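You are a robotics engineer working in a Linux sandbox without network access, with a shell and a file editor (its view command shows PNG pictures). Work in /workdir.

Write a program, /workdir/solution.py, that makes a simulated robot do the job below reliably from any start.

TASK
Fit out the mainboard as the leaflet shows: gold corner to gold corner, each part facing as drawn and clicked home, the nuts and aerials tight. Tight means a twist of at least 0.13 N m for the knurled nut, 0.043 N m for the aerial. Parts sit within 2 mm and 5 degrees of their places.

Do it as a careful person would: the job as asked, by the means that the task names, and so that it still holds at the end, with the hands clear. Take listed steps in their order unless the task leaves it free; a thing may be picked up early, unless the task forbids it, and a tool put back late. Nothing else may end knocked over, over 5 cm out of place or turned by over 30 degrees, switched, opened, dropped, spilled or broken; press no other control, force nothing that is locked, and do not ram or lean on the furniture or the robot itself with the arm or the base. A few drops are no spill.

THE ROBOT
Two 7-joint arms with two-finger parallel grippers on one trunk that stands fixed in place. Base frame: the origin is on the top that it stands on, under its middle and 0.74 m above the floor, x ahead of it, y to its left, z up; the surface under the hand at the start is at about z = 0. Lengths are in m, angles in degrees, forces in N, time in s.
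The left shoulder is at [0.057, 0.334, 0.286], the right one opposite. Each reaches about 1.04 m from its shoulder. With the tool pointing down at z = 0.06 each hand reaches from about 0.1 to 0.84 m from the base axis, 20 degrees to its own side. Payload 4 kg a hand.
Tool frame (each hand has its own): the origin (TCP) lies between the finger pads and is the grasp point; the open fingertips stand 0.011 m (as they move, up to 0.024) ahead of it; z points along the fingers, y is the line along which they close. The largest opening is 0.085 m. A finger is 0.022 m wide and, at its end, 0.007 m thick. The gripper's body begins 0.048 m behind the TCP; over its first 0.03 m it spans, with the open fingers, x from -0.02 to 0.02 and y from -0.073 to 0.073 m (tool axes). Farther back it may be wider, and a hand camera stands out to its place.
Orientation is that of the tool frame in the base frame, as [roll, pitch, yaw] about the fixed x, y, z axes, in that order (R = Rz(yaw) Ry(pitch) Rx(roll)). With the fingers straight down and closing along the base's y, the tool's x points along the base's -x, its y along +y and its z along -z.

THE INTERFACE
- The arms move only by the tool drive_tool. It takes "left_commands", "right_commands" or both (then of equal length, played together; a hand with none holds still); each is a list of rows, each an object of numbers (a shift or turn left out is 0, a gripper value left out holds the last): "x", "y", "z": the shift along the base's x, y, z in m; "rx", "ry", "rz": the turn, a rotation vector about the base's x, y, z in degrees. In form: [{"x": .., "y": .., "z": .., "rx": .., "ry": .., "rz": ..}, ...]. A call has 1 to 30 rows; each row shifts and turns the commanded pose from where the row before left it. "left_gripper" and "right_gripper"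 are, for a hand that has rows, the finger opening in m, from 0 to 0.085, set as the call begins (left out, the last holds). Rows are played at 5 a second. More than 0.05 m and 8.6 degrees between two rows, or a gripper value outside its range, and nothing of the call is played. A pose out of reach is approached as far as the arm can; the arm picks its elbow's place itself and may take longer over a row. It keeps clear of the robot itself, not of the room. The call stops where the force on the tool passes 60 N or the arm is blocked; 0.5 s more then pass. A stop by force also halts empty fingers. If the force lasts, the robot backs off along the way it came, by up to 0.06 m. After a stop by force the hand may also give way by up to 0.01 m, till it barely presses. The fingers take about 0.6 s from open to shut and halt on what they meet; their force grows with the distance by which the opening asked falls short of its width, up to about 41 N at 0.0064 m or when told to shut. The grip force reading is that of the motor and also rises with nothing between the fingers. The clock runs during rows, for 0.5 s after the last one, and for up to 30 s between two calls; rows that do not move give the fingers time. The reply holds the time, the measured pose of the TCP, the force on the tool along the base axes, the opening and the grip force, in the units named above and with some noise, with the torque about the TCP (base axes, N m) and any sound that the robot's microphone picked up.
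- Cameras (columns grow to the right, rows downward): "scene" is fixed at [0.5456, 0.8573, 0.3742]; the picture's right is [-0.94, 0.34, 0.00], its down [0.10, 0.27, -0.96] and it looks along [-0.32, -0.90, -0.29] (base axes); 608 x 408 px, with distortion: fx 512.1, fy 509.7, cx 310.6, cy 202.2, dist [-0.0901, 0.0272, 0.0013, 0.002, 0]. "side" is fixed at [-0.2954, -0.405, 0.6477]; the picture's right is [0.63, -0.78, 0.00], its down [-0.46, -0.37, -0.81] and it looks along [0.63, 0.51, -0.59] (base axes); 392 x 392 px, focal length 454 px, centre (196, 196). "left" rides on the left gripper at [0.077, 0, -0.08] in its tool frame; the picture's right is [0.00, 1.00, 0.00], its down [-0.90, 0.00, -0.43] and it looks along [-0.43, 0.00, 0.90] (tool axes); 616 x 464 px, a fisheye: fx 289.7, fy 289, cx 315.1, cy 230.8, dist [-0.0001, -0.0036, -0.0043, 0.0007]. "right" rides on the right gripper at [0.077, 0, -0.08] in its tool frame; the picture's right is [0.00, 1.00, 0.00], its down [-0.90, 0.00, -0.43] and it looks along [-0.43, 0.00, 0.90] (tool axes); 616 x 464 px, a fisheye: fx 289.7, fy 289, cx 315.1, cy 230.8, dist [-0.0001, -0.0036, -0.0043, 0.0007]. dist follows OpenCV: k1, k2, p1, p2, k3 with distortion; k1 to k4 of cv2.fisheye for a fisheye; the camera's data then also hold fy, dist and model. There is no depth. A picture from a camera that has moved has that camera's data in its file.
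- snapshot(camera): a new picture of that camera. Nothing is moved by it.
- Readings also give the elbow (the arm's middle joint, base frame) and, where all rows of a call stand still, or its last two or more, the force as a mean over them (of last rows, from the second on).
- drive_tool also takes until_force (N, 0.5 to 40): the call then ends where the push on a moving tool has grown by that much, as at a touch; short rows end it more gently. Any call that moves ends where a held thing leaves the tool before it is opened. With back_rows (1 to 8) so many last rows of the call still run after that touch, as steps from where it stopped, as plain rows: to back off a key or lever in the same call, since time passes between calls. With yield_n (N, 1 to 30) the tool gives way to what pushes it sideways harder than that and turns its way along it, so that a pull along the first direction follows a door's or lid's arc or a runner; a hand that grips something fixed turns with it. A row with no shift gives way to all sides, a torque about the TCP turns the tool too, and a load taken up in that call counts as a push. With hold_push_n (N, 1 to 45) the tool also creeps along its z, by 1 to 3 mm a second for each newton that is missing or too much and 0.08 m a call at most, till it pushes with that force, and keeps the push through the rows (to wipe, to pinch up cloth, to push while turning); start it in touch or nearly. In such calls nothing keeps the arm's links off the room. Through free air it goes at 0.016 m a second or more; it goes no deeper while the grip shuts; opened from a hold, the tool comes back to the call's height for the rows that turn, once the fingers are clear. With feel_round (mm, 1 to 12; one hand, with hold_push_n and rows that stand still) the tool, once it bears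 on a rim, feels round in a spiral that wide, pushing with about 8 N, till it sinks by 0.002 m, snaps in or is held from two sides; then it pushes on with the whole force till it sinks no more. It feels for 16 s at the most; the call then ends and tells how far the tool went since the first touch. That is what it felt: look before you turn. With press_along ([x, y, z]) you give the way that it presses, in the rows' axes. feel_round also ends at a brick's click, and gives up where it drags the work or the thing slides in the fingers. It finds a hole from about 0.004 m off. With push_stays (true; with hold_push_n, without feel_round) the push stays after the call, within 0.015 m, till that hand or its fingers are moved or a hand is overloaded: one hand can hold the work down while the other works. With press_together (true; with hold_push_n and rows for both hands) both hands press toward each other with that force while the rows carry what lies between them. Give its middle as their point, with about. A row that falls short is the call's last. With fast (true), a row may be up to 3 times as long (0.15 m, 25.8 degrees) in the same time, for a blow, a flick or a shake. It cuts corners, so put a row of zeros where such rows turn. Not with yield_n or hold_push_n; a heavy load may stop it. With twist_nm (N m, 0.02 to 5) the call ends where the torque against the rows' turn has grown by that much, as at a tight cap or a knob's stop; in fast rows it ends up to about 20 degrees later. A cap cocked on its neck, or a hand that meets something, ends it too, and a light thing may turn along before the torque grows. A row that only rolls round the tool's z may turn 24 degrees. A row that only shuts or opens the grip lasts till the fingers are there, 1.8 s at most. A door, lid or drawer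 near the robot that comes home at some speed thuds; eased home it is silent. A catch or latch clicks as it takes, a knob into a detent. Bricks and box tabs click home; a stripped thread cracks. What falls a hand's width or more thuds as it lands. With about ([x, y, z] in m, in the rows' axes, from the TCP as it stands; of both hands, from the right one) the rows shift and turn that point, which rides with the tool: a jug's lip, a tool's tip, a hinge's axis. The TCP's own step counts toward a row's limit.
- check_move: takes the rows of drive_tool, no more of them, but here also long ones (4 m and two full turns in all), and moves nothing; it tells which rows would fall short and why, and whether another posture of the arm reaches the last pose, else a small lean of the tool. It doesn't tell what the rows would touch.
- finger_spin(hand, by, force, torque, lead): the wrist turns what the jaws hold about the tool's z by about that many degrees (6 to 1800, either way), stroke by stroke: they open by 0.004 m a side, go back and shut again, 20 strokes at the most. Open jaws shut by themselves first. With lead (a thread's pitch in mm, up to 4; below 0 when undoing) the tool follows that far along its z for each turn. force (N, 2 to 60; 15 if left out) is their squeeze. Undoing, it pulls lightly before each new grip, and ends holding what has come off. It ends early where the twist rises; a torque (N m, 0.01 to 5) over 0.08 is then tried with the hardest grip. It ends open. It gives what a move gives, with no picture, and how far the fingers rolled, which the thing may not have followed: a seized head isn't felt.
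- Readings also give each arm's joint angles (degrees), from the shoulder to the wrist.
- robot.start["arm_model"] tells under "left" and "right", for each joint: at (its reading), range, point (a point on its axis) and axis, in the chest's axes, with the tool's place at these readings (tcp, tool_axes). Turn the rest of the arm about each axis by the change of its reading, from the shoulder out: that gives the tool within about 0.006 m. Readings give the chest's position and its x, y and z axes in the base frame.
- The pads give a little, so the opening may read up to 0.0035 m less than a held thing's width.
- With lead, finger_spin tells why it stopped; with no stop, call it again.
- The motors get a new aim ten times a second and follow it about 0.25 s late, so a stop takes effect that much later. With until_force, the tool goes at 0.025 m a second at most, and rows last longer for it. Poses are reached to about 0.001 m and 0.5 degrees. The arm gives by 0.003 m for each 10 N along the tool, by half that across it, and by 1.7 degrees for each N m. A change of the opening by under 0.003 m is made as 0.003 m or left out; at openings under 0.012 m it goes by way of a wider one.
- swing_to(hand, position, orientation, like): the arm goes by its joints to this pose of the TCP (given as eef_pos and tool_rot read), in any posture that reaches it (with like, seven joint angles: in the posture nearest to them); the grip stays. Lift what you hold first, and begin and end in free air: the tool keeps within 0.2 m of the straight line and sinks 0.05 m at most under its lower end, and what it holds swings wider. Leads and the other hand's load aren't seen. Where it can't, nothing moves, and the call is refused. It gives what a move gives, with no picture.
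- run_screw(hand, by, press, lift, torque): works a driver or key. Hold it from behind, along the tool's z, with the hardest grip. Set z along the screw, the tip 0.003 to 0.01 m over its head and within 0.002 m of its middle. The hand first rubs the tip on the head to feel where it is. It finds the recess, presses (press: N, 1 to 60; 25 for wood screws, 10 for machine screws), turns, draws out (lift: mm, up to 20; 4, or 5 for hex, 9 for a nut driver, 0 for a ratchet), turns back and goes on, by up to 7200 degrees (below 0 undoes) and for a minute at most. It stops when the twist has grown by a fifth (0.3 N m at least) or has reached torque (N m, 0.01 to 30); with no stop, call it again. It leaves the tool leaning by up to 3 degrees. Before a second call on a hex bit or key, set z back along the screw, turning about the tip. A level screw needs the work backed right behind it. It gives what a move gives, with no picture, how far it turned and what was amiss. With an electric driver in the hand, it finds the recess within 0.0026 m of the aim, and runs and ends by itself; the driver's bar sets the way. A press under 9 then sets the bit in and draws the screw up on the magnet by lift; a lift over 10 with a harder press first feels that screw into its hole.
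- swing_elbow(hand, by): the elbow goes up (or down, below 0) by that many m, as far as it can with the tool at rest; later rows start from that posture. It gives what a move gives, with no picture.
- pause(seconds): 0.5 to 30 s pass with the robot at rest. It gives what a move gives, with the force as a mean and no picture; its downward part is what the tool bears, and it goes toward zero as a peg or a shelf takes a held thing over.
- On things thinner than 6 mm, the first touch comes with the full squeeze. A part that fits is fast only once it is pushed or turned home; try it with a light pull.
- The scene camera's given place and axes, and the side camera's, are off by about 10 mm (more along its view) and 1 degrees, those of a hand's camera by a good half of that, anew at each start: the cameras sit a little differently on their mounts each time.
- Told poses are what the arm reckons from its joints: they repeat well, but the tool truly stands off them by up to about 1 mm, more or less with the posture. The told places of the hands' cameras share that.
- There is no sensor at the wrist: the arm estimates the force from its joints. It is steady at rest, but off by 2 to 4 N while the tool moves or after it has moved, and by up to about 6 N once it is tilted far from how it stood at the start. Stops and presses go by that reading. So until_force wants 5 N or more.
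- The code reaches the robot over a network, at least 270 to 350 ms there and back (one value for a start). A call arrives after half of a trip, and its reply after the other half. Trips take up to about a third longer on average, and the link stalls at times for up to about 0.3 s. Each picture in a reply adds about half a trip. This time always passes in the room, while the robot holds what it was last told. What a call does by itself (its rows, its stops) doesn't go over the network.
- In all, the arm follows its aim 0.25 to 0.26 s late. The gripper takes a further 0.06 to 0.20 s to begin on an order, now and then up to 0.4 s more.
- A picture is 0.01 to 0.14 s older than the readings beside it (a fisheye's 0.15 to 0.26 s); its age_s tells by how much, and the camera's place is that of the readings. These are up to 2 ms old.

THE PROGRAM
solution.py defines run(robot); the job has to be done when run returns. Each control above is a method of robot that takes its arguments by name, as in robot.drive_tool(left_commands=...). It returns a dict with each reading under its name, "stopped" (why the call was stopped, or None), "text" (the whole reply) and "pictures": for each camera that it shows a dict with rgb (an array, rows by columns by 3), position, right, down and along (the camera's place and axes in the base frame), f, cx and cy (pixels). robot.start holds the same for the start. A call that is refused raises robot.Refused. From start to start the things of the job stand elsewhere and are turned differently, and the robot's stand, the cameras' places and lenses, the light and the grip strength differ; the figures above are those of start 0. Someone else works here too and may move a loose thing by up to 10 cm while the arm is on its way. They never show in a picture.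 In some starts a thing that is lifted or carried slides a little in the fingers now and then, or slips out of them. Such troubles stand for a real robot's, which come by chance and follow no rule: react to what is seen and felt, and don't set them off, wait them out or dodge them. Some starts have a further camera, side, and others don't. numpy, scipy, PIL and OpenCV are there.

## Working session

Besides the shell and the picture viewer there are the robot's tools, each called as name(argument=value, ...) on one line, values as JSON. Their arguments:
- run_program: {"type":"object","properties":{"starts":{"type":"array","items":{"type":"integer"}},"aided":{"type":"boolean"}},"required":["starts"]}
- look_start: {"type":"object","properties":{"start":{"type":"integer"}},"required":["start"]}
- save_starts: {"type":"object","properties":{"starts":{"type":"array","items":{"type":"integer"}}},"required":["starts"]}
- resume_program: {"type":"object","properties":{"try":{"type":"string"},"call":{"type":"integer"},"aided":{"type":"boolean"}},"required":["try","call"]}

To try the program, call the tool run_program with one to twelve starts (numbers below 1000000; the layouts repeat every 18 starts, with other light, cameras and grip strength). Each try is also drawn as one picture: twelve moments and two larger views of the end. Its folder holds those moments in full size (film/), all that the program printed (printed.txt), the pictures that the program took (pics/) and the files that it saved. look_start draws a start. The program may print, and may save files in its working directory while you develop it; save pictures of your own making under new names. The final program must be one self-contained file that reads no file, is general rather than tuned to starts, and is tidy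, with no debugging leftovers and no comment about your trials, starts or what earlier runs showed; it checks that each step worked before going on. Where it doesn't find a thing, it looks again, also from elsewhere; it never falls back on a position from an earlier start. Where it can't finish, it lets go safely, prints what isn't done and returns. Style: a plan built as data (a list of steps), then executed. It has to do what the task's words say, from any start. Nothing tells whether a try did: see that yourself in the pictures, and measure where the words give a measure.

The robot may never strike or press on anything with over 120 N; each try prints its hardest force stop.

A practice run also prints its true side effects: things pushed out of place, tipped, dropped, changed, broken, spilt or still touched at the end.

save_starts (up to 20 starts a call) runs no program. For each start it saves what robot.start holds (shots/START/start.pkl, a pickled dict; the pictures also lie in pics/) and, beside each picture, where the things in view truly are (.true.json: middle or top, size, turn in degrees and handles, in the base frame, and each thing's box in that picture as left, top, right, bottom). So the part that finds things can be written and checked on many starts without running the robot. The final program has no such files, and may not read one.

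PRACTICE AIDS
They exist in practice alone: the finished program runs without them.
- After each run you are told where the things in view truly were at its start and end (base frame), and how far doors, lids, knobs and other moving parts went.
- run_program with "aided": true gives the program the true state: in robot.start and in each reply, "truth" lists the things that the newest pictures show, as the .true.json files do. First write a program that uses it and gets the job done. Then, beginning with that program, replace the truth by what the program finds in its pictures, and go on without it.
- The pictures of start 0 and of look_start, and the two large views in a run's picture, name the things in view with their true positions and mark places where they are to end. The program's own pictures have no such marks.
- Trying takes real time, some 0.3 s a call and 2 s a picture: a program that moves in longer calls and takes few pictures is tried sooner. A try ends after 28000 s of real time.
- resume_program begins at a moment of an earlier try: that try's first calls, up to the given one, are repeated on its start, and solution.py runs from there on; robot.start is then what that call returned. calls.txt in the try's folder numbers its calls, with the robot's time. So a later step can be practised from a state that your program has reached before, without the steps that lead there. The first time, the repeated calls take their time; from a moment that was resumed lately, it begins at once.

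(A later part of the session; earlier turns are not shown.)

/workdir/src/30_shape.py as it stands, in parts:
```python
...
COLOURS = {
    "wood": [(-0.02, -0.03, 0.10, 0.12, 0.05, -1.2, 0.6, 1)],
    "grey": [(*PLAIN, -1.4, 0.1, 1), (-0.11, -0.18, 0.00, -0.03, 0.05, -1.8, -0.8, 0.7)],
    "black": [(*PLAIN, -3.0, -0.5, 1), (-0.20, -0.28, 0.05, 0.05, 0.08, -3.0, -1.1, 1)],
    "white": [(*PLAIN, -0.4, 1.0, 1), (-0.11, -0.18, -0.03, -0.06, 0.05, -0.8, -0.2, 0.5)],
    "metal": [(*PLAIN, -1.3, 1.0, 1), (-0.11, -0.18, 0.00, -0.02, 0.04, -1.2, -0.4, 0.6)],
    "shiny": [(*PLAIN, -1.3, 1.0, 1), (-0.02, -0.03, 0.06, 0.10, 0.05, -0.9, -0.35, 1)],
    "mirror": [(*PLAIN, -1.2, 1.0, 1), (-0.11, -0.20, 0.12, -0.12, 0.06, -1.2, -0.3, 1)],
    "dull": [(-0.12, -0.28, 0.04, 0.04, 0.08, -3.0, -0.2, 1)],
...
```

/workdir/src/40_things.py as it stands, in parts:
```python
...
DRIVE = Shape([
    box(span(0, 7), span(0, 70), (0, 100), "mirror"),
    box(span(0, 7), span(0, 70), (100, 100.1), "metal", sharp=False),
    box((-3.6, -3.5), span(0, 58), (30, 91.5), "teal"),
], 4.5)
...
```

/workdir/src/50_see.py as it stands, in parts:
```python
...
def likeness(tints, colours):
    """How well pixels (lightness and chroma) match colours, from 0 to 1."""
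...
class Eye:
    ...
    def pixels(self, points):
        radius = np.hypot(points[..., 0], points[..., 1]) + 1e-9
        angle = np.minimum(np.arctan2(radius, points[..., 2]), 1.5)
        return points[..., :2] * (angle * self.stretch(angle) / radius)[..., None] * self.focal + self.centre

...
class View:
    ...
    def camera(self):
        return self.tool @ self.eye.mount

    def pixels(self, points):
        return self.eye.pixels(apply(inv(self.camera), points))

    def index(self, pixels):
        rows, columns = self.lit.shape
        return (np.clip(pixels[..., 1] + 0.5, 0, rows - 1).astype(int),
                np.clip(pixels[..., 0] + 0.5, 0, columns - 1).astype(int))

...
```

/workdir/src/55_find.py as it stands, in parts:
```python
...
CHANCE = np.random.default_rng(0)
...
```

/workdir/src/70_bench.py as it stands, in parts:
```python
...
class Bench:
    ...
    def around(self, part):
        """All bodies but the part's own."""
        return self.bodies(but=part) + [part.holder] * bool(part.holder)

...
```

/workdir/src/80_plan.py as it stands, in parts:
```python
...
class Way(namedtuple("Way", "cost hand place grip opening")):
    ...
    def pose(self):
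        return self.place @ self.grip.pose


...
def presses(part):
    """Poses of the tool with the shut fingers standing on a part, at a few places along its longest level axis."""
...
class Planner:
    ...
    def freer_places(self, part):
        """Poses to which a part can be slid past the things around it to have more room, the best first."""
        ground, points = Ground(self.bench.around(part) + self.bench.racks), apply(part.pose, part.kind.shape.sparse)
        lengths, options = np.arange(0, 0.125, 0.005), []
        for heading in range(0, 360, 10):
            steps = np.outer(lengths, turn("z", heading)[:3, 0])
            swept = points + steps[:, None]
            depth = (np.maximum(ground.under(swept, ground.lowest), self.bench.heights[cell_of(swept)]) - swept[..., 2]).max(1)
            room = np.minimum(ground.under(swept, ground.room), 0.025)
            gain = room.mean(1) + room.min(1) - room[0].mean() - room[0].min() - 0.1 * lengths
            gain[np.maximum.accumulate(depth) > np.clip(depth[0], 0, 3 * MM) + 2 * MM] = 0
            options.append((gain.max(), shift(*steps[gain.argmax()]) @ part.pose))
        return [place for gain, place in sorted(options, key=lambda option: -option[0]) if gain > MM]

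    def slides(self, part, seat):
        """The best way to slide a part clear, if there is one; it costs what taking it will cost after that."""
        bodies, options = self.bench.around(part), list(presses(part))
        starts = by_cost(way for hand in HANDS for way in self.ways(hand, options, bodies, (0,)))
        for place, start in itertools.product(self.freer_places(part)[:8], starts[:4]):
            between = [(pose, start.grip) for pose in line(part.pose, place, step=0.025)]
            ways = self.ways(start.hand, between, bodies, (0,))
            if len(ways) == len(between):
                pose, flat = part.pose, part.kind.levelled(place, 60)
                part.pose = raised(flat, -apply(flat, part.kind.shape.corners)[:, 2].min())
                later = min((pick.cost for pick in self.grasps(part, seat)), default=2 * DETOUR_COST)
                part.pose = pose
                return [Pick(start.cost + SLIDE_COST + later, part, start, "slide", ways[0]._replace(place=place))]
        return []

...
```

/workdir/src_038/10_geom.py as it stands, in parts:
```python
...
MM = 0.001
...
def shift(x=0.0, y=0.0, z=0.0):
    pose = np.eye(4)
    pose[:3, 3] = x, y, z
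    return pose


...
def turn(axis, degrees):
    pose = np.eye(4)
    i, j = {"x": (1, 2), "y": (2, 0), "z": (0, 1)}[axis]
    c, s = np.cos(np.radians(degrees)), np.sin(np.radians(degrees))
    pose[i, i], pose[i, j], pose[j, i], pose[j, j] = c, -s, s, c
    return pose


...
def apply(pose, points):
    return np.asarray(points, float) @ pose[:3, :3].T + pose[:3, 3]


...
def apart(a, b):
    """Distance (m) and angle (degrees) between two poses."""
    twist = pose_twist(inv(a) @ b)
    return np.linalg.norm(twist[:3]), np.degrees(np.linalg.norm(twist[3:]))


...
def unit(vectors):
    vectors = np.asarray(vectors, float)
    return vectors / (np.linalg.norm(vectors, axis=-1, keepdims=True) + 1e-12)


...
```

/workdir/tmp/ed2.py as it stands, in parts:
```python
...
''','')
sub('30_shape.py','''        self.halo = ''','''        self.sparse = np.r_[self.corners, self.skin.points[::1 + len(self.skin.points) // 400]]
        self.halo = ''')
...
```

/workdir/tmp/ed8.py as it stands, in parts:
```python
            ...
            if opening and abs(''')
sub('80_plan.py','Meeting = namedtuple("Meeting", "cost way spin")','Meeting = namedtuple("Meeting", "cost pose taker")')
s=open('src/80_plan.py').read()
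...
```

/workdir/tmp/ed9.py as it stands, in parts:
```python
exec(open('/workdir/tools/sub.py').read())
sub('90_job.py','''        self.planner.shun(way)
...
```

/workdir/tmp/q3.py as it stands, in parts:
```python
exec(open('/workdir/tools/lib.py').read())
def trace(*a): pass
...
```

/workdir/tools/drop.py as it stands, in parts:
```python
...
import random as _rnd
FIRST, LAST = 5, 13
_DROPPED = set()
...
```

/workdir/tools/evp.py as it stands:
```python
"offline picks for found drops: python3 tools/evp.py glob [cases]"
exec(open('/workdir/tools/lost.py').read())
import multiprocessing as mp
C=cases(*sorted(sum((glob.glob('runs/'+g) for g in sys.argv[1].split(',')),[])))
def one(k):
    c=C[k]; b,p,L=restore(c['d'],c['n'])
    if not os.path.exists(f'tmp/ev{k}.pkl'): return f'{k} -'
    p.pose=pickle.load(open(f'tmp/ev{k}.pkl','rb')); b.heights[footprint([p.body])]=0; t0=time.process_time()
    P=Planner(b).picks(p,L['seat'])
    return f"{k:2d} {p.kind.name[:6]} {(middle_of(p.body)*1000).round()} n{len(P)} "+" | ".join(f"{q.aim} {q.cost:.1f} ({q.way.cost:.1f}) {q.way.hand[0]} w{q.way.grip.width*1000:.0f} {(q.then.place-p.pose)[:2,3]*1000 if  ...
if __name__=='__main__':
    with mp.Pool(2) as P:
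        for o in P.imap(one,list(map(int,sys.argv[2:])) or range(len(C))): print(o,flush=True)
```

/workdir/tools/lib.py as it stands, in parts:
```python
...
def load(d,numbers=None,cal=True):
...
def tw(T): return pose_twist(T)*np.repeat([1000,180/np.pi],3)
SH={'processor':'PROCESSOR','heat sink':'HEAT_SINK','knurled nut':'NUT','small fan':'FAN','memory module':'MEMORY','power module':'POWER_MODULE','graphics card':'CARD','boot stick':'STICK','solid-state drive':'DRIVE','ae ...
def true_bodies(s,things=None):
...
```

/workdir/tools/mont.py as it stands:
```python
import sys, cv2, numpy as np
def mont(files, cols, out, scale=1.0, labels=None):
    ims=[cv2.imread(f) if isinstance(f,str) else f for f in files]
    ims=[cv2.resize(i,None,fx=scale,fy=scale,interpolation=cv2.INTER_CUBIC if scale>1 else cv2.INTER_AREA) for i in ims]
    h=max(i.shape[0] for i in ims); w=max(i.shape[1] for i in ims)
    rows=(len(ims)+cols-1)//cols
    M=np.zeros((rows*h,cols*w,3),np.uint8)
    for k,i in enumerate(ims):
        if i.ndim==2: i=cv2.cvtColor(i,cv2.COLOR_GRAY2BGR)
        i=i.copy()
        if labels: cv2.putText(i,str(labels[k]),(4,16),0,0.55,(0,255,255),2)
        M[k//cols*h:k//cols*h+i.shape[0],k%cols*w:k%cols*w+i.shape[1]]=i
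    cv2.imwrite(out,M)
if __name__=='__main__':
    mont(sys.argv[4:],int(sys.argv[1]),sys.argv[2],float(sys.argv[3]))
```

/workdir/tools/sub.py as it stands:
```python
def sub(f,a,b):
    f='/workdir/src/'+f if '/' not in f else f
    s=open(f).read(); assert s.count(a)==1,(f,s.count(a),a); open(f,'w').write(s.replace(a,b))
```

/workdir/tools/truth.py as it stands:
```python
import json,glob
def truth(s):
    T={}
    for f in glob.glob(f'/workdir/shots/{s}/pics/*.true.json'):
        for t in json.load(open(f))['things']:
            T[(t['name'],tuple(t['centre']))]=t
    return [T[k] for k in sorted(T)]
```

```bash
cd /workdir; export OMP_NUM_THREADS=1; cat > tmp/dr3.py <<'E'
exec(open('/workdir/tools/lib.py').read())
np.seterr(all='ignore')
G=np.array([(-0.0036,y,z) for y in np.linspace(-.024,.024,9) for z in np.linspace(.035,.06,6)])
H=np.array([(s*0.0036,y,z) for s in (1,) for y in np.linspace(-.028,.028,9) for z in np.linspace(.03,.095,9)])
for d in sorted(glob.glob('runs/042_*'))+['runs/034_start13','runs/029_start6']:
    V=load(d,range(0,44)); t=[t for v in V for t in v.truth or () if t['name']=='solid-state drive'][0]
    P=shift(*t['centre'])@turn('z',t['yaw'])@shift(*-DRIVE.middle); o=[];m=[]
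    for v in V:
        s=unit(v.camera[:3,3]-t['centre'])@P[:3,0]; dist=np.linalg.norm(v.camera[:3,3]-t['centre'])
        if abs(s)<0.2 or dist>0.36: continue
        ix=v.index(v.pixels(apply(P,G if s<0 else H)))
        if v.clear[ix].mean()<0.9: continue
        T=np.float32(v.tints[ix]); (o if s<0 else m).append(np.r_[abs(s),np.median(T,0),likeness(T,list(COLOURS).index('teal' if s<0 else 'mirror')).mean()])
    print(d[5:], 'teal',*[x for x in o[::max(1,len(o)//3)][:3]],'\n    mirror',*[x for x in m[::max(1,len(m)//3)][:3]])
E
python3 tmp/dr3.py
```

```text
042_start100 teal [ 0.22 -0.84 -0.61 -0.1   0.94] 
    mirror [ 0.53 -0.92  0.2  -0.05  0.25] [ 0.25 -0.37  0.08 -0.03  0.24] [ 0.44 -0.45  0.07 -0.04  0.36]
042_start102 teal [ 0.21 -0.8  -0.6  -0.12  0.95] [ 0.34 -0.94 -0.85 -0.14  0.95] 
    mirror [ 0.62 -0.41  0.01 -0.1   0.7 ] [ 0.3  -0.69  0.02 -0.1   0.63] [ 0.31 -0.32  0.02 -0.08  0.5 ]
042_start105 teal [ 0.57 -1.02 -0.98 -0.13  0.83] [ 0.24 -0.91 -0.69 -0.13  0.97] [ 0.24 -0.9  -0.71 -0.14  0.97] 
    mirror [ 0.31 -0.35  0.02 -0.03  0.22] [ 0.5  -0.37  0.01 -0.06  0.31] [ 0.51 -0.34  0.01 -0.05  0.29]
042_start108 teal [ 0.49 -0.98 -1.02 -0.11  0.79] [ 0.34 -0.88 -0.84 -0.15  0.93] 
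    mirror [ 0.46 -0.6   0.1  -0.08  0.74] [ 0.36 -0.35  0.03 -0.07  0.45] [ 0.22 -0.28  0.02 -0.05  0.29]
042_start109 teal 
    mirror [ 0.48 -0.42  0.04 -0.08  0.51] [ 0.32 -0.32  0.04 -0.04  0.25] [ 0.21 -0.52  0.08 -0.04  0.34]
042_start99 teal [ 0.24 -0.96 -0.69 -0.11  0.95] 
    mirror [ 0.29 -0.35  0.12 -0.05  0.49] [ 0.51 -0.36  0.09 -0.07  0.55] [ 0.46 -0.46  0.13 -0.06  0.47]
034_start13 teal [ 0.58 -1.08 -1.04 -0.1   0.63] [ 0.24 -0.99 -0.7  -0.11  0.95] [ 0.25 -0.98 -0.71 -0.11  0.96] 
    mirror [ 0.3  -0.46  0.08 -0.05  0.41] [ 0.37 -0.38  0.05 -0.06  0.4 ] [ 0.5  -0.33  0.03 -0.07  0.47]
029_start6 teal [ 0.34 -0.93 -0.85 -0.14  0.95] [ 0.21 -0.74 -0.62 -0.17  0.92] [ 0.48 -0.89 -1.   -0.17  0.75] 
    mirror [ 0.56 -0.66  0.12 -0.1   0.89] [ 0.53 -0.37  0.05 -0.06  0.48] [ 0.2  -0.3   0.03 -0.04  0.25]
```

```bash
cd /workdir; python3 - <<'E'
exec(open('/workdir/tools/sub.py').read())
sub('30_shape.py','(-0.11, -0.20, 0.12, -0.12, 0.06','(-0.11, -0.18, 0.12, -0.08, 0.06')
sub('80_plan.py','''        """Poses to which a part can be slid past the things around it to have more room, the best first."""''','''        """Poses to which a part can be slid past the things around it to have more room, the best first; then any."""''')
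sub('80_plan.py','''        return [place for gain, place in sorted(options, key=lambda option: -option[0]) if gain > MM]
''','''        freer = [place for gain, place in sorted(options, key=lambda option: -option[0]) if gain > MM]
        return freer[:8] + [shift(*0.03 * turn("z", heading)[:3, 0]) @ part.pose for heading in CHANCE.uniform(0, 360, 6)]
''')
sub('80_plan.py','''self.freer_places(part)[:8], starts''','''self.freer_places(part), starts''')
sub('80_plan.py','''        bodies, options = self.bench.around(part), list(presses(part))
''','''        if part.holder and part.pose[2, 2] > 0.9 and apart(part.pose, part.holder.pose)[0] < 0.012:
            return []
        bodies, options = self.bench.around(part), list(presses(part))
''')
sub('/workdir/tools/drop.py','FIRST, LAST = 5, 13','FIRST, LAST = 0, 13')
E
export OMP_NUM_THREADS=1 OPENBLAS_NUM_THREADS=1; python3 tools/ev.py '038_*' 0 1 2 3 4 5 6 7 8 9 10 11 12 13 14 15 16 17 18 19 20 21 22 23 24 25 26 | cut -c1-130 | sed -n '2p;5p;6p;11p;12p;19p;20p;24p'; python3 tools/evp.py '038_*' 0 1 4 14 15 16 17 18 24; bash tools/mk.sh tools/drop.py
```

```text
 1 038_0/54 memory    z 16 t  47 | #0 r0.46 e 1.4   -0 other 0.29 | close r0.45 e 1.3    1 yaw   -1 (true r0.45) 12s
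 4 038_0/307 drive    z 19 t  90 | #0 r0.71 e 1.3   -0 other 0.40 | close r0.72 e 0.5   -0 yaw    0 (true r0.72) 8s
 5 038_1/45 memory    z 26 t  28 | #0 r0.54 e 1.6    1 other 0.41 | close r0.52 e 1.8   -2 yaw   -0 (true r0.52) 10s
10 038_1/110 drive    z 23 t  66 | #0 r0.70 e 0.8   -0 other 0.46 | close r0.67 e 1.1   48 yaw   -0 (true r0.43) 9s
11 038_1/208 boot s   z 27 t   0 | #0 r0.36 e 1.4    2 other 0.16 | close r0.40 e 1.1    0 yaw   -2 (true r0.40) 10s
18 038_3/228 drive    z 28 t  77 | #0 r0.61 e 0.8   -0 other 0.53 | close r0.60 e 0.7   -1 yaw    1 (true r0.60) 9s
19 038_4/47 memory    z 23 t   6 | #0 r0.60 e 1.5   -4 other 0.34 | close r0.59 e 1.3   -6 yaw   -0 (true r0.59) 12s
23 038_4/105 drive    z 35 t 103 | #0 r0.67 e 0.7    0 other 0.41 | close r0.68 e 0.6    0 yaw    1 (true r0.68) 10s
 0 memory [282. 235.   3.] n1 slide 15.4 (2.5) r w0 [ -6.84 -18.79] 8s
 1 memory [268. 259.  15.] n1 slide 19.1 (2.7) r w0 [-34.47   6.08] 7s
 4 drive [310.  19.  19.] n1 slide 11.5 (0.0) l w0 [ 39.33 108.06] 7s
14 memory [295.  88.   7.] n1 slide 13.2 (0.1) l w0 [-120.    0.] 7s
15 memory [314. -29.  26.] n14 pass 14.7 (8.0) r w34  | pass 15.5 (8.0) r w34  7s
16 power  [390. 171.  11.] n14 pass 14.8 (6.1) l w38  | pass 15.0 (6.1) l w38  13s
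17 graphi [411.  -3.  20.] n1 slide 24.9 (0.0) r w0 [-9.22 28.55] 6s
18 drive [284. 108.  28.] n8 pass 7.0 (1.0) l w70  | pass 7.7 (1.8) l w70  5s
24 boot s [ 263. -121.   17.] n5 move 14.3 (2.0) r w8  | move 14.7 (2.4) l w8  2s
2219 solution.py
```

```bash
cd /workdir; ls -d runs/04* | tr '\n' ' '; tail -5 solution.py | cut -c1-120; grep -n '^FIRST, LAST' solution.py; grep -c 'def freer_places' solution.py
```

```text
runs/040_start0 runs/041_start3 runs/042_start100 runs/042_start102 runs/042_start105 runs/042_start108 runs/042_start109 runs/042_start99             for part in job.parts_for(step):
                if part.pose is None and part.was: part.pose = part.was.pose
            if len(undone) == 3: break
    job.finish()
    print("Not done: " + ", ".join(step.kind for step in undone) if undone else "All parts are fitted.")
2184:FIRST, LAST = 0, 13
1
```

run_program(starts=[103,106,110,118], aided=true)

```text
start 103: the program ran to its end; ended at 13136 s after 5656 calls; force stops 1, the hardest at 60 N; side effects: none; picture: runs/043_start103/film.png
truly, at the start (base frame, m): mainboard test stand middle [0.324, 0.04, 0.021], turned -87.0 degrees; processor middle [0.469, -0.034, 0.021], turned -91.0 degrees; heat sink middle [0.134, -0.133, 0.019], turned -12.0 degrees; memory module middle [0.293, 0.224, 0.023], turned -90.0 degrees; memory module middle [0.293, 0.266, 0.023], turned -90.0 degrees; graphics card middle [0.462, 0.073, 0.04], turned -90.0 degrees; power module middle [0.152, 0.147, 0.005], turned -130.0 degrees; solid-state drive middle [0.273, 0.31, 0.056], turned -90.0 degrees; boot stick middle [0.359, 0.308, 0.027], turned -90.0 degrees; small fan middle [0.133, 0.033, 0.008], turned -121.0 degrees; knurled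 nut middle [0.293, -0.254, 0.01], turned -8.0 degrees; aerial middle [0.443, 0.27, 0.041], turned -90.0 degrees; knurled nut middle [0.488, -0.221, 0.01], turned -81.0 degrees; aerial middle [0.418, 0.314, 0.041], turned -90.0 degrees; mainboard leaflet middle [0.621, 0.103, 0.133], turned -90.0 degrees; display module middle [0.426, 0.48, 0.007], turned -90.0 degrees
truly, at the end (base frame, m): mainboard test stand middle [0.315, 0.071, 0.021], turned -90.0 degrees; processor middle [0.331, 0.133, 0.025], turned -90.0 degrees; heat sink middle [0.332, 0.132, 0.047], turned 90.0 degrees; memory module middle [0.325, 0.091, 0.03], turned 90.0 degrees; memory module middle [0.311, 0.168, 0.036], turned -89.0 degrees; graphics card middle [0.236, 0.124, 0.054], turned -90.0 degrees; power module middle [0.35, 0.008, 0.039], turned -90.0 degrees; solid-state drive middle [0.355, -0.039, 0.06], turned -90.0 degrees; boot stick middle [0.26, -0.039, 0.043], turned 90.0 degrees; small fan middle [0.332, 0.132, 0.067], turned -90.0 degrees; knurled nut middle [0.389, 0.133, 0.047], turned 150.0 degrees; aerial middle [0.296, 0.226, 0.035], turned 21.0 degrees; knurled nut middle [0.273, 0.133, 0.047], turned 24.0 degrees; aerial middle [0.253, 0.151, 0.039], turned -160.0 degrees; transformer middle [0.363, 0.587, 0.019], turned -90.0 degrees; air filter middle [0.298, 0.54, 0.01], turned -90.0 degrees
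processor: forced drop
processor: stopped in row 6 (left hand): the held thing left the tool
heat sink: stopped in row 7 (left hand): the held thing left the tool
knurled nut: forced drop
knurled nut: forced drop
fan: forced drop
memory module: forced drop
memory module: forced drop
memory module: the fingers did not get it
memory module: it is no longer where it was
memory module: the fingers did not get it
memory module: the fingers did not get it
memory module: the fingers did not get it
memory module: it is no longer where it was
memory module: the fingers did not get it
memory module: it is no longer where it was
memory module: the fingers did not get it
memory module: it is no longer where it was
memory module: the fingers did not get it
memory module: stopped in row 1 (right hand): the force on the tool passed its limit at 60 N (the readings are from after the stop)
memory module: the fingers did not get it
memory module: the fingers did not get it
memory module: the fingers did not get it
memory module: the fingers did not get it
power module: forced drop
graphics card: forced drop
graphics card: stopped in row 14 (left hand): the held thing left the tool
graphics card: it is no longer where it was
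graphics card: the right hand is 4 mm and 32 degrees from where it should be
graphics card: stopped in row 13 (right hand): the held thing left the tool
drive: forced drop
drive: it is no longer where it was
drive: the fingers did not get it
drive: the fingers did not get it
drive: it is no longer where it was
drive: the fingers did not get it
boot stick: forced drop
aerial: forced drop
aerial: forced drop
aerial: it does not get tight
aerial: it does not get tight
aerial: it is not to be seen in the fingers as it should be
aerial: it does not get tight
aerial: it does not get tight
aerial: it is no longer where it was
aerial: it does not get tight
Not done: memory module, memory module, aerial

start 106: the program ran to its end; ended at 5494 s after 2451 calls; force stops 2, the hardest at 60 N; side effects: none; picture: runs/043_start106/film.png
truly, at the start (base frame, m): mainboard test stand middle [0.318, 0.039, 0.021], turned -91.0 degrees; processor middle [0.468, -0.031, 0.021], turned -90.0 degrees; heat sink middle [0.202, -0.166, 0.019], turned -113.0 degrees; memory module middle [0.293, 0.224, 0.023], turned -90.0 degrees; memory module middle [0.293, 0.266, 0.023], turned -90.0 degrees; graphics card middle [0.462, 0.073, 0.04], turned -90.0 degrees; power module middle [0.567, 0.365, 0.005], turned -176.0 degrees; solid-state drive middle [0.273, 0.31, 0.056], turned -90.0 degrees; boot stick middle [0.359, 0.308, 0.027], turned -90.0 degrees; small fan middle [0.389, -0.197, 0.008], turned 161.0 degrees; knurled nut middle [0.159, -0.083, 0.01], turned -170.0 degrees; aerial middle [0.443, 0.27, 0.041], turned -90.0 degrees; knurled nut middle [0.151, -0.254, 0.01], turned 180.0 degrees; aerial middle [0.418, 0.314, 0.041], turned -90.0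 degrees; mainboard leaflet middle [0.607, -0.009, 0.133], turned -90.0 degrees; torn diaphragm middle [0.328, -0.308, 0.007], turned -90.0 degrees
truly, at the end (base frame, m): mainboard test stand middle [0.319, 0.04, 0.021], turned -91.0 degrees; processor middle [0.337, 0.101, 0.025], turned -91.0 degrees; heat sink middle [0.336, 0.1, 0.047], turned 89.0 degrees; memory module middle [0.331, 0.014, 0.037], turned -91.0 degrees; memory module middle [0.331, 0.039, 0.037], turned -91.0 degrees; graphics card middle [0.242, 0.094, 0.054], turned -91.0 degrees; power module middle [0.353, -0.024, 0.039], turned 89.0 degrees; solid-state drive middle [0.357, -0.071, 0.06], turned -91.0 degrees; boot stick middle [0.262, -0.069, 0.043], turned -91.0 degrees; small fan middle [0.336, 0.1, 0.067], turned -91.0 degrees; knurled nut middle [0.395, 0.1, 0.047], turned 149.0 degrees; aerial middle [0.384, 0.152, 0.069], turned 8.0 degrees; knurled nut middle [0.279, 0.102, 0.047], turned 111.0 degrees; aerial middle [0.31, 0.154, 0.069], turned -143.0 degrees; transformer middle [0.363, 0.587, 0.019], turned -90.0 degrees; air filter middle [0.298, 0.54, 0.01], turned -90.0 degrees
processor: forced drop
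heat sink: forced drop
knurled nut: it cannot be taken there with this grip
knurled nut: forced drop
knurled nut: the fingers did not get it
knurled nut: stopped in row 3 (left hand): the held thing left the tool
knurled nut: forced drop
knurled nut: it cannot be taken there with this grip
fan: forced drop
memory module: forced drop
memory module: forced drop
power module: forced drop
graphics card: forced drop
drive: forced drop
boot stick: forced drop
boot stick: stopped in row 1 (left hand): the force on the tool passed its limit at 60 N (the readings are from after the stop)
boot stick: the fingers did not get it
boot stick: the fingers did not get it
boot stick: stopped in row 1 (left hand): the force on the tool passed its limit at 60 N (the readings are from after the stop)
aerial: forced drop
aerial: forced drop
All parts are fitted.

start 110: the program ran to its end; ended at 14761 s after 6935 calls; force stops 0; side effects: none; picture: runs/043_start110/film.png
truly, at the start (base frame, m): mainboard test stand middle [0.307, 0.047, 0.021], turned -95.0 degrees; processor middle [0.468, -0.031, 0.021], turned -90.0 degrees; heat sink middle [0.387, -0.2, 0.019], turned 35.0 degrees; memory module middle [0.293, 0.224, 0.023], turned -90.0 degrees; memory module middle [0.293, 0.266, 0.023], turned -90.0 degrees; graphics card middle [0.462, 0.073, 0.04], turned -90.0 degrees; power module middle [0.52, 0.354, 0.005], turned -93.0 degrees; solid-state drive middle [0.273, 0.31, 0.056], turned -90.0 degrees; boot stick middle [0.359, 0.308, 0.027], turned -90.0 degrees; small fan middle [0.118, -0.189, 0.008], turned -114.0 degrees; knurled nut middle [0.189, -0.144, 0.01], turned -148.0 degrees; aerial middle [0.443, 0.27, 0.041], turned -90.0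 degrees; knurled nut middle [0.145, -0.022, 0.01], turned -100.0 degrees; aerial middle [0.418, 0.314, 0.041], turned -90.0 degrees; mainboard leaflet middle [0.615, 0.033, 0.133], turned -91.0 degrees; display module middle [0.426, 0.48, 0.007], turned -90.0 degrees
truly, at the end (base frame, m): mainboard test stand middle [0.307, 0.047, 0.021], turned -95.0 degrees; processor middle [0.328, 0.108, 0.025], turned -95.0 degrees; heat sink middle [0.329, 0.107, 0.047], turned 85.0 degrees; memory module middle [0.312, 0.063, 0.034], turned 85.0 degrees; memory module middle [0.326, 0.071, 0.034], turned 85.0 degrees; graphics card middle [0.233, 0.107, 0.054], turned -95.0 degrees; power module middle [0.337, -0.018, 0.039], turned -95.0 degrees; solid-state drive middle [0.338, -0.066, 0.06], turned -95.0 degrees; boot stick middle [0.244, -0.058, 0.043], turned -95.0 degrees; small fan middle [0.329, 0.107, 0.067], turned -95.0 degrees; knurled nut middle [0.271, 0.112, 0.047], turned -132.0 degrees; aerial middle [0.378, 0.156, 0.069], turned -108.0 degrees; knurled nut middle [0.386, 0.103, 0.047], turned 17.0 degrees; aerial middle [0.305, 0.162, 0.069], turned 145.0 degrees; transformer middle [0.363, 0.587, 0.019], turned -90.0 degrees; air filter middle [0.298, 0.54, 0.01], turned -90.0 degrees
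processor: forced drop
heat sink: forced drop
knurled nut: stopped in row 25 (right hand): the held thing left the tool
knurled nut: forced drop
knurled nut: forced drop
knurled nut: stopped in row 5 (right hand): the held thing left the tool
fan: forced drop
memory module: forced drop
memory module: forced drop
memory module: the fingers did not get it
memory module: it is no longer where it was
memory module: it is no longer where it was
memory module: the fingers did not get it
memory module: the fingers did not get it
memory module: the fingers did not get it
memory module: the fingers did not get it
memory module: it is no longer where it was
memory module: the fingers did not get it
memory module: the fingers did not get it
memory module: the fingers did not get it
memory module: it is not to be found
memory module: the fingers did not get it
memory module: the fingers did not get it
memory module: the fingers did not get it
memory module: it is no longer where it was
power module: forced drop
graphics card: forced drop
drive: forced drop
drive: stopped in row 8 (left hand): the held thing left the tool
boot stick: forced drop
boot stick: the fingers did not get it
boot stick: it does not go home
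boot stick: the fingers did not get it
boot stick: the fingers did not get it
boot stick: it does not go home
boot stick: it is no longer where it was
boot stick: the fingers did not get it
aerial: forced drop
aerial: forced drop
Not done: memory module, memory module

start 118: the program ran to its end; ended at 7326 s after 3150 calls; force stops 0; side effects: none; picture: runs/043_start118/film.png
truly, at the start (base frame, m): mainboard test stand middle [0.229, -0.055, 0.021], turned -112.0 degrees; processor middle [0.468, -0.131, 0.021], turned -90.0 degrees; heat sink middle [0.224, -0.288, 0.019], turned -120.0 degrees; memory module middle [0.293, 0.124, 0.023], turned -90.0 degrees; memory module middle [0.293, 0.166, 0.023], turned -90.0 degrees; graphics card middle [0.462, -0.027, 0.04], turned -90.0 degrees; power module middle [0.138, 0.202, 0.005], turned -13.0 degrees; solid-state drive middle [0.273, 0.21, 0.056], turned -90.0 degrees; boot stick middle [0.359, 0.208, 0.027], turned -90.0 degrees; small fan middle [0.443, -0.256, 0.008], turned 128.0 degrees; knurled nut middle [0.35, -0.351, 0.01], turned -139.0 degrees; aerial middle [0.443, 0.17, 0.041], turned -90.0 degrees; knurled nut middle [0.354, -0.264, 0.01], turned -163.0 degrees; aerial middle [0.418, 0.214, 0.041], turned -90.0 degrees; mainboard leaflet middle [0.614, -0.058, 0.133], turned -89.0 degrees; torn diaphragm middle [0.328, -0.408, 0.007], turned -90.0 degrees
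truly, at the end (base frame, m): mainboard test stand middle [0.229, -0.057, 0.021], turned -111.0 degrees; processor middle [0.266, -0.005, 0.025], turned -112.0 degrees; heat sink middle [0.267, -0.005, 0.047], turned -112.0 degrees; memory module middle [0.231, -0.085, 0.037], turned -111.0 degrees; memory module middle [0.24, -0.062, 0.037], turned -111.0 degrees; graphics card middle [0.175, 0.021, 0.054], turned -111.0 degrees; power module middle [0.238, -0.129, 0.039], turned -112.0 degrees; solid-state drive middle [0.29, 0.061, 0.043], turned -97.0 degrees; boot stick middle [0.137, -0.139, 0.043], turned -111.0 degrees; small fan middle [0.267, -0.005, 0.067], turned -112.0 degrees; knurled nut middle [0.32, -0.027, 0.047], turned 22.0 degrees; aerial middle [0.328, 0.026, 0.069], turned 51.0 degrees; knurled nut middle [0.212, 0.016, 0.047], turned 20.0 degrees; aerial middle [0.303, 0.149, 0.012], turned 96.0 degrees; transformer middle [0.363, 0.487, 0.019], turned -90.0 degrees; relay middle [0.298, 0.497, 0.01], turned -90.0 degrees
processor: forced drop
heat sink: forced drop
heat sink: it cannot be taken there with this grip
knurled nut: forced drop
knurled nut: forced drop
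knurled nut: it is no longer where it was
fan: forced drop
memory module: forced drop
memory module: forced drop
memory module: it is no longer where it was
power module: forced drop
graphics card: forced drop
drive: forced drop
drive: it is no longer where it was
drive: it is no longer where it was
drive: it is no longer where it was
drive: it is no longer where it was
drive: it is no longer where it was
drive: it is no longer where it was
drive: the right hand is 29 mm and 6 degrees from where it should be
drive: the right hand is 28 mm and 6 degrees from where it should be
boot stick: forced drop
boot stick: the fingers did not get it
aerial: forced drop
aerial: forced drop
aerial: it is not to be seen in the fingers as it should be
aerial: it is no longer where it was
aerial: it is not to be seen in the fingers as it should be
aerial: the right hand is 20 mm and 3 degrees from where it should be
aerial: it is no longer where it was
aerial: it is not to be seen in the fingers as it should be
aerial: the left hand is 8 mm and 1 degrees from where it should be
aerial: it is no longer where it was
Not done: drive, aerial
```

```bash
cd /workdir; ls runs | tail -12; wc -l src/*.py; ls tools
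```

```text
040_start0
041_start3
042_start100
042_start102
042_start105
042_start108
042_start109
042_start99
043_start103
043_start106
043_start110
043_start118
    90 src/10_geom.py
    83 src/20_kin.py
   191 src/30_shape.py
    90 src/40_things.py
   123 src/45_kinds.py
   250 src/50_see.py
   191 src/55_find.py
   157 src/60_rig.py
   316 src/70_bench.py
   238 src/80_plan.py
   395 src/90_job.py
  2124 total
b8.py
base.py
calib.py
cam.py
dev.py
dims.py
drop.py
ev.py
evp.py
exp.py
exp2.py
flip.py
lib.py
lost.py
meas.py
mk.sh
mkexp.sh
mkres.py
mont.py
pk.py
rep.sh
res.py
sh.py
side.py
sub.py
truth.py
vis.py
```

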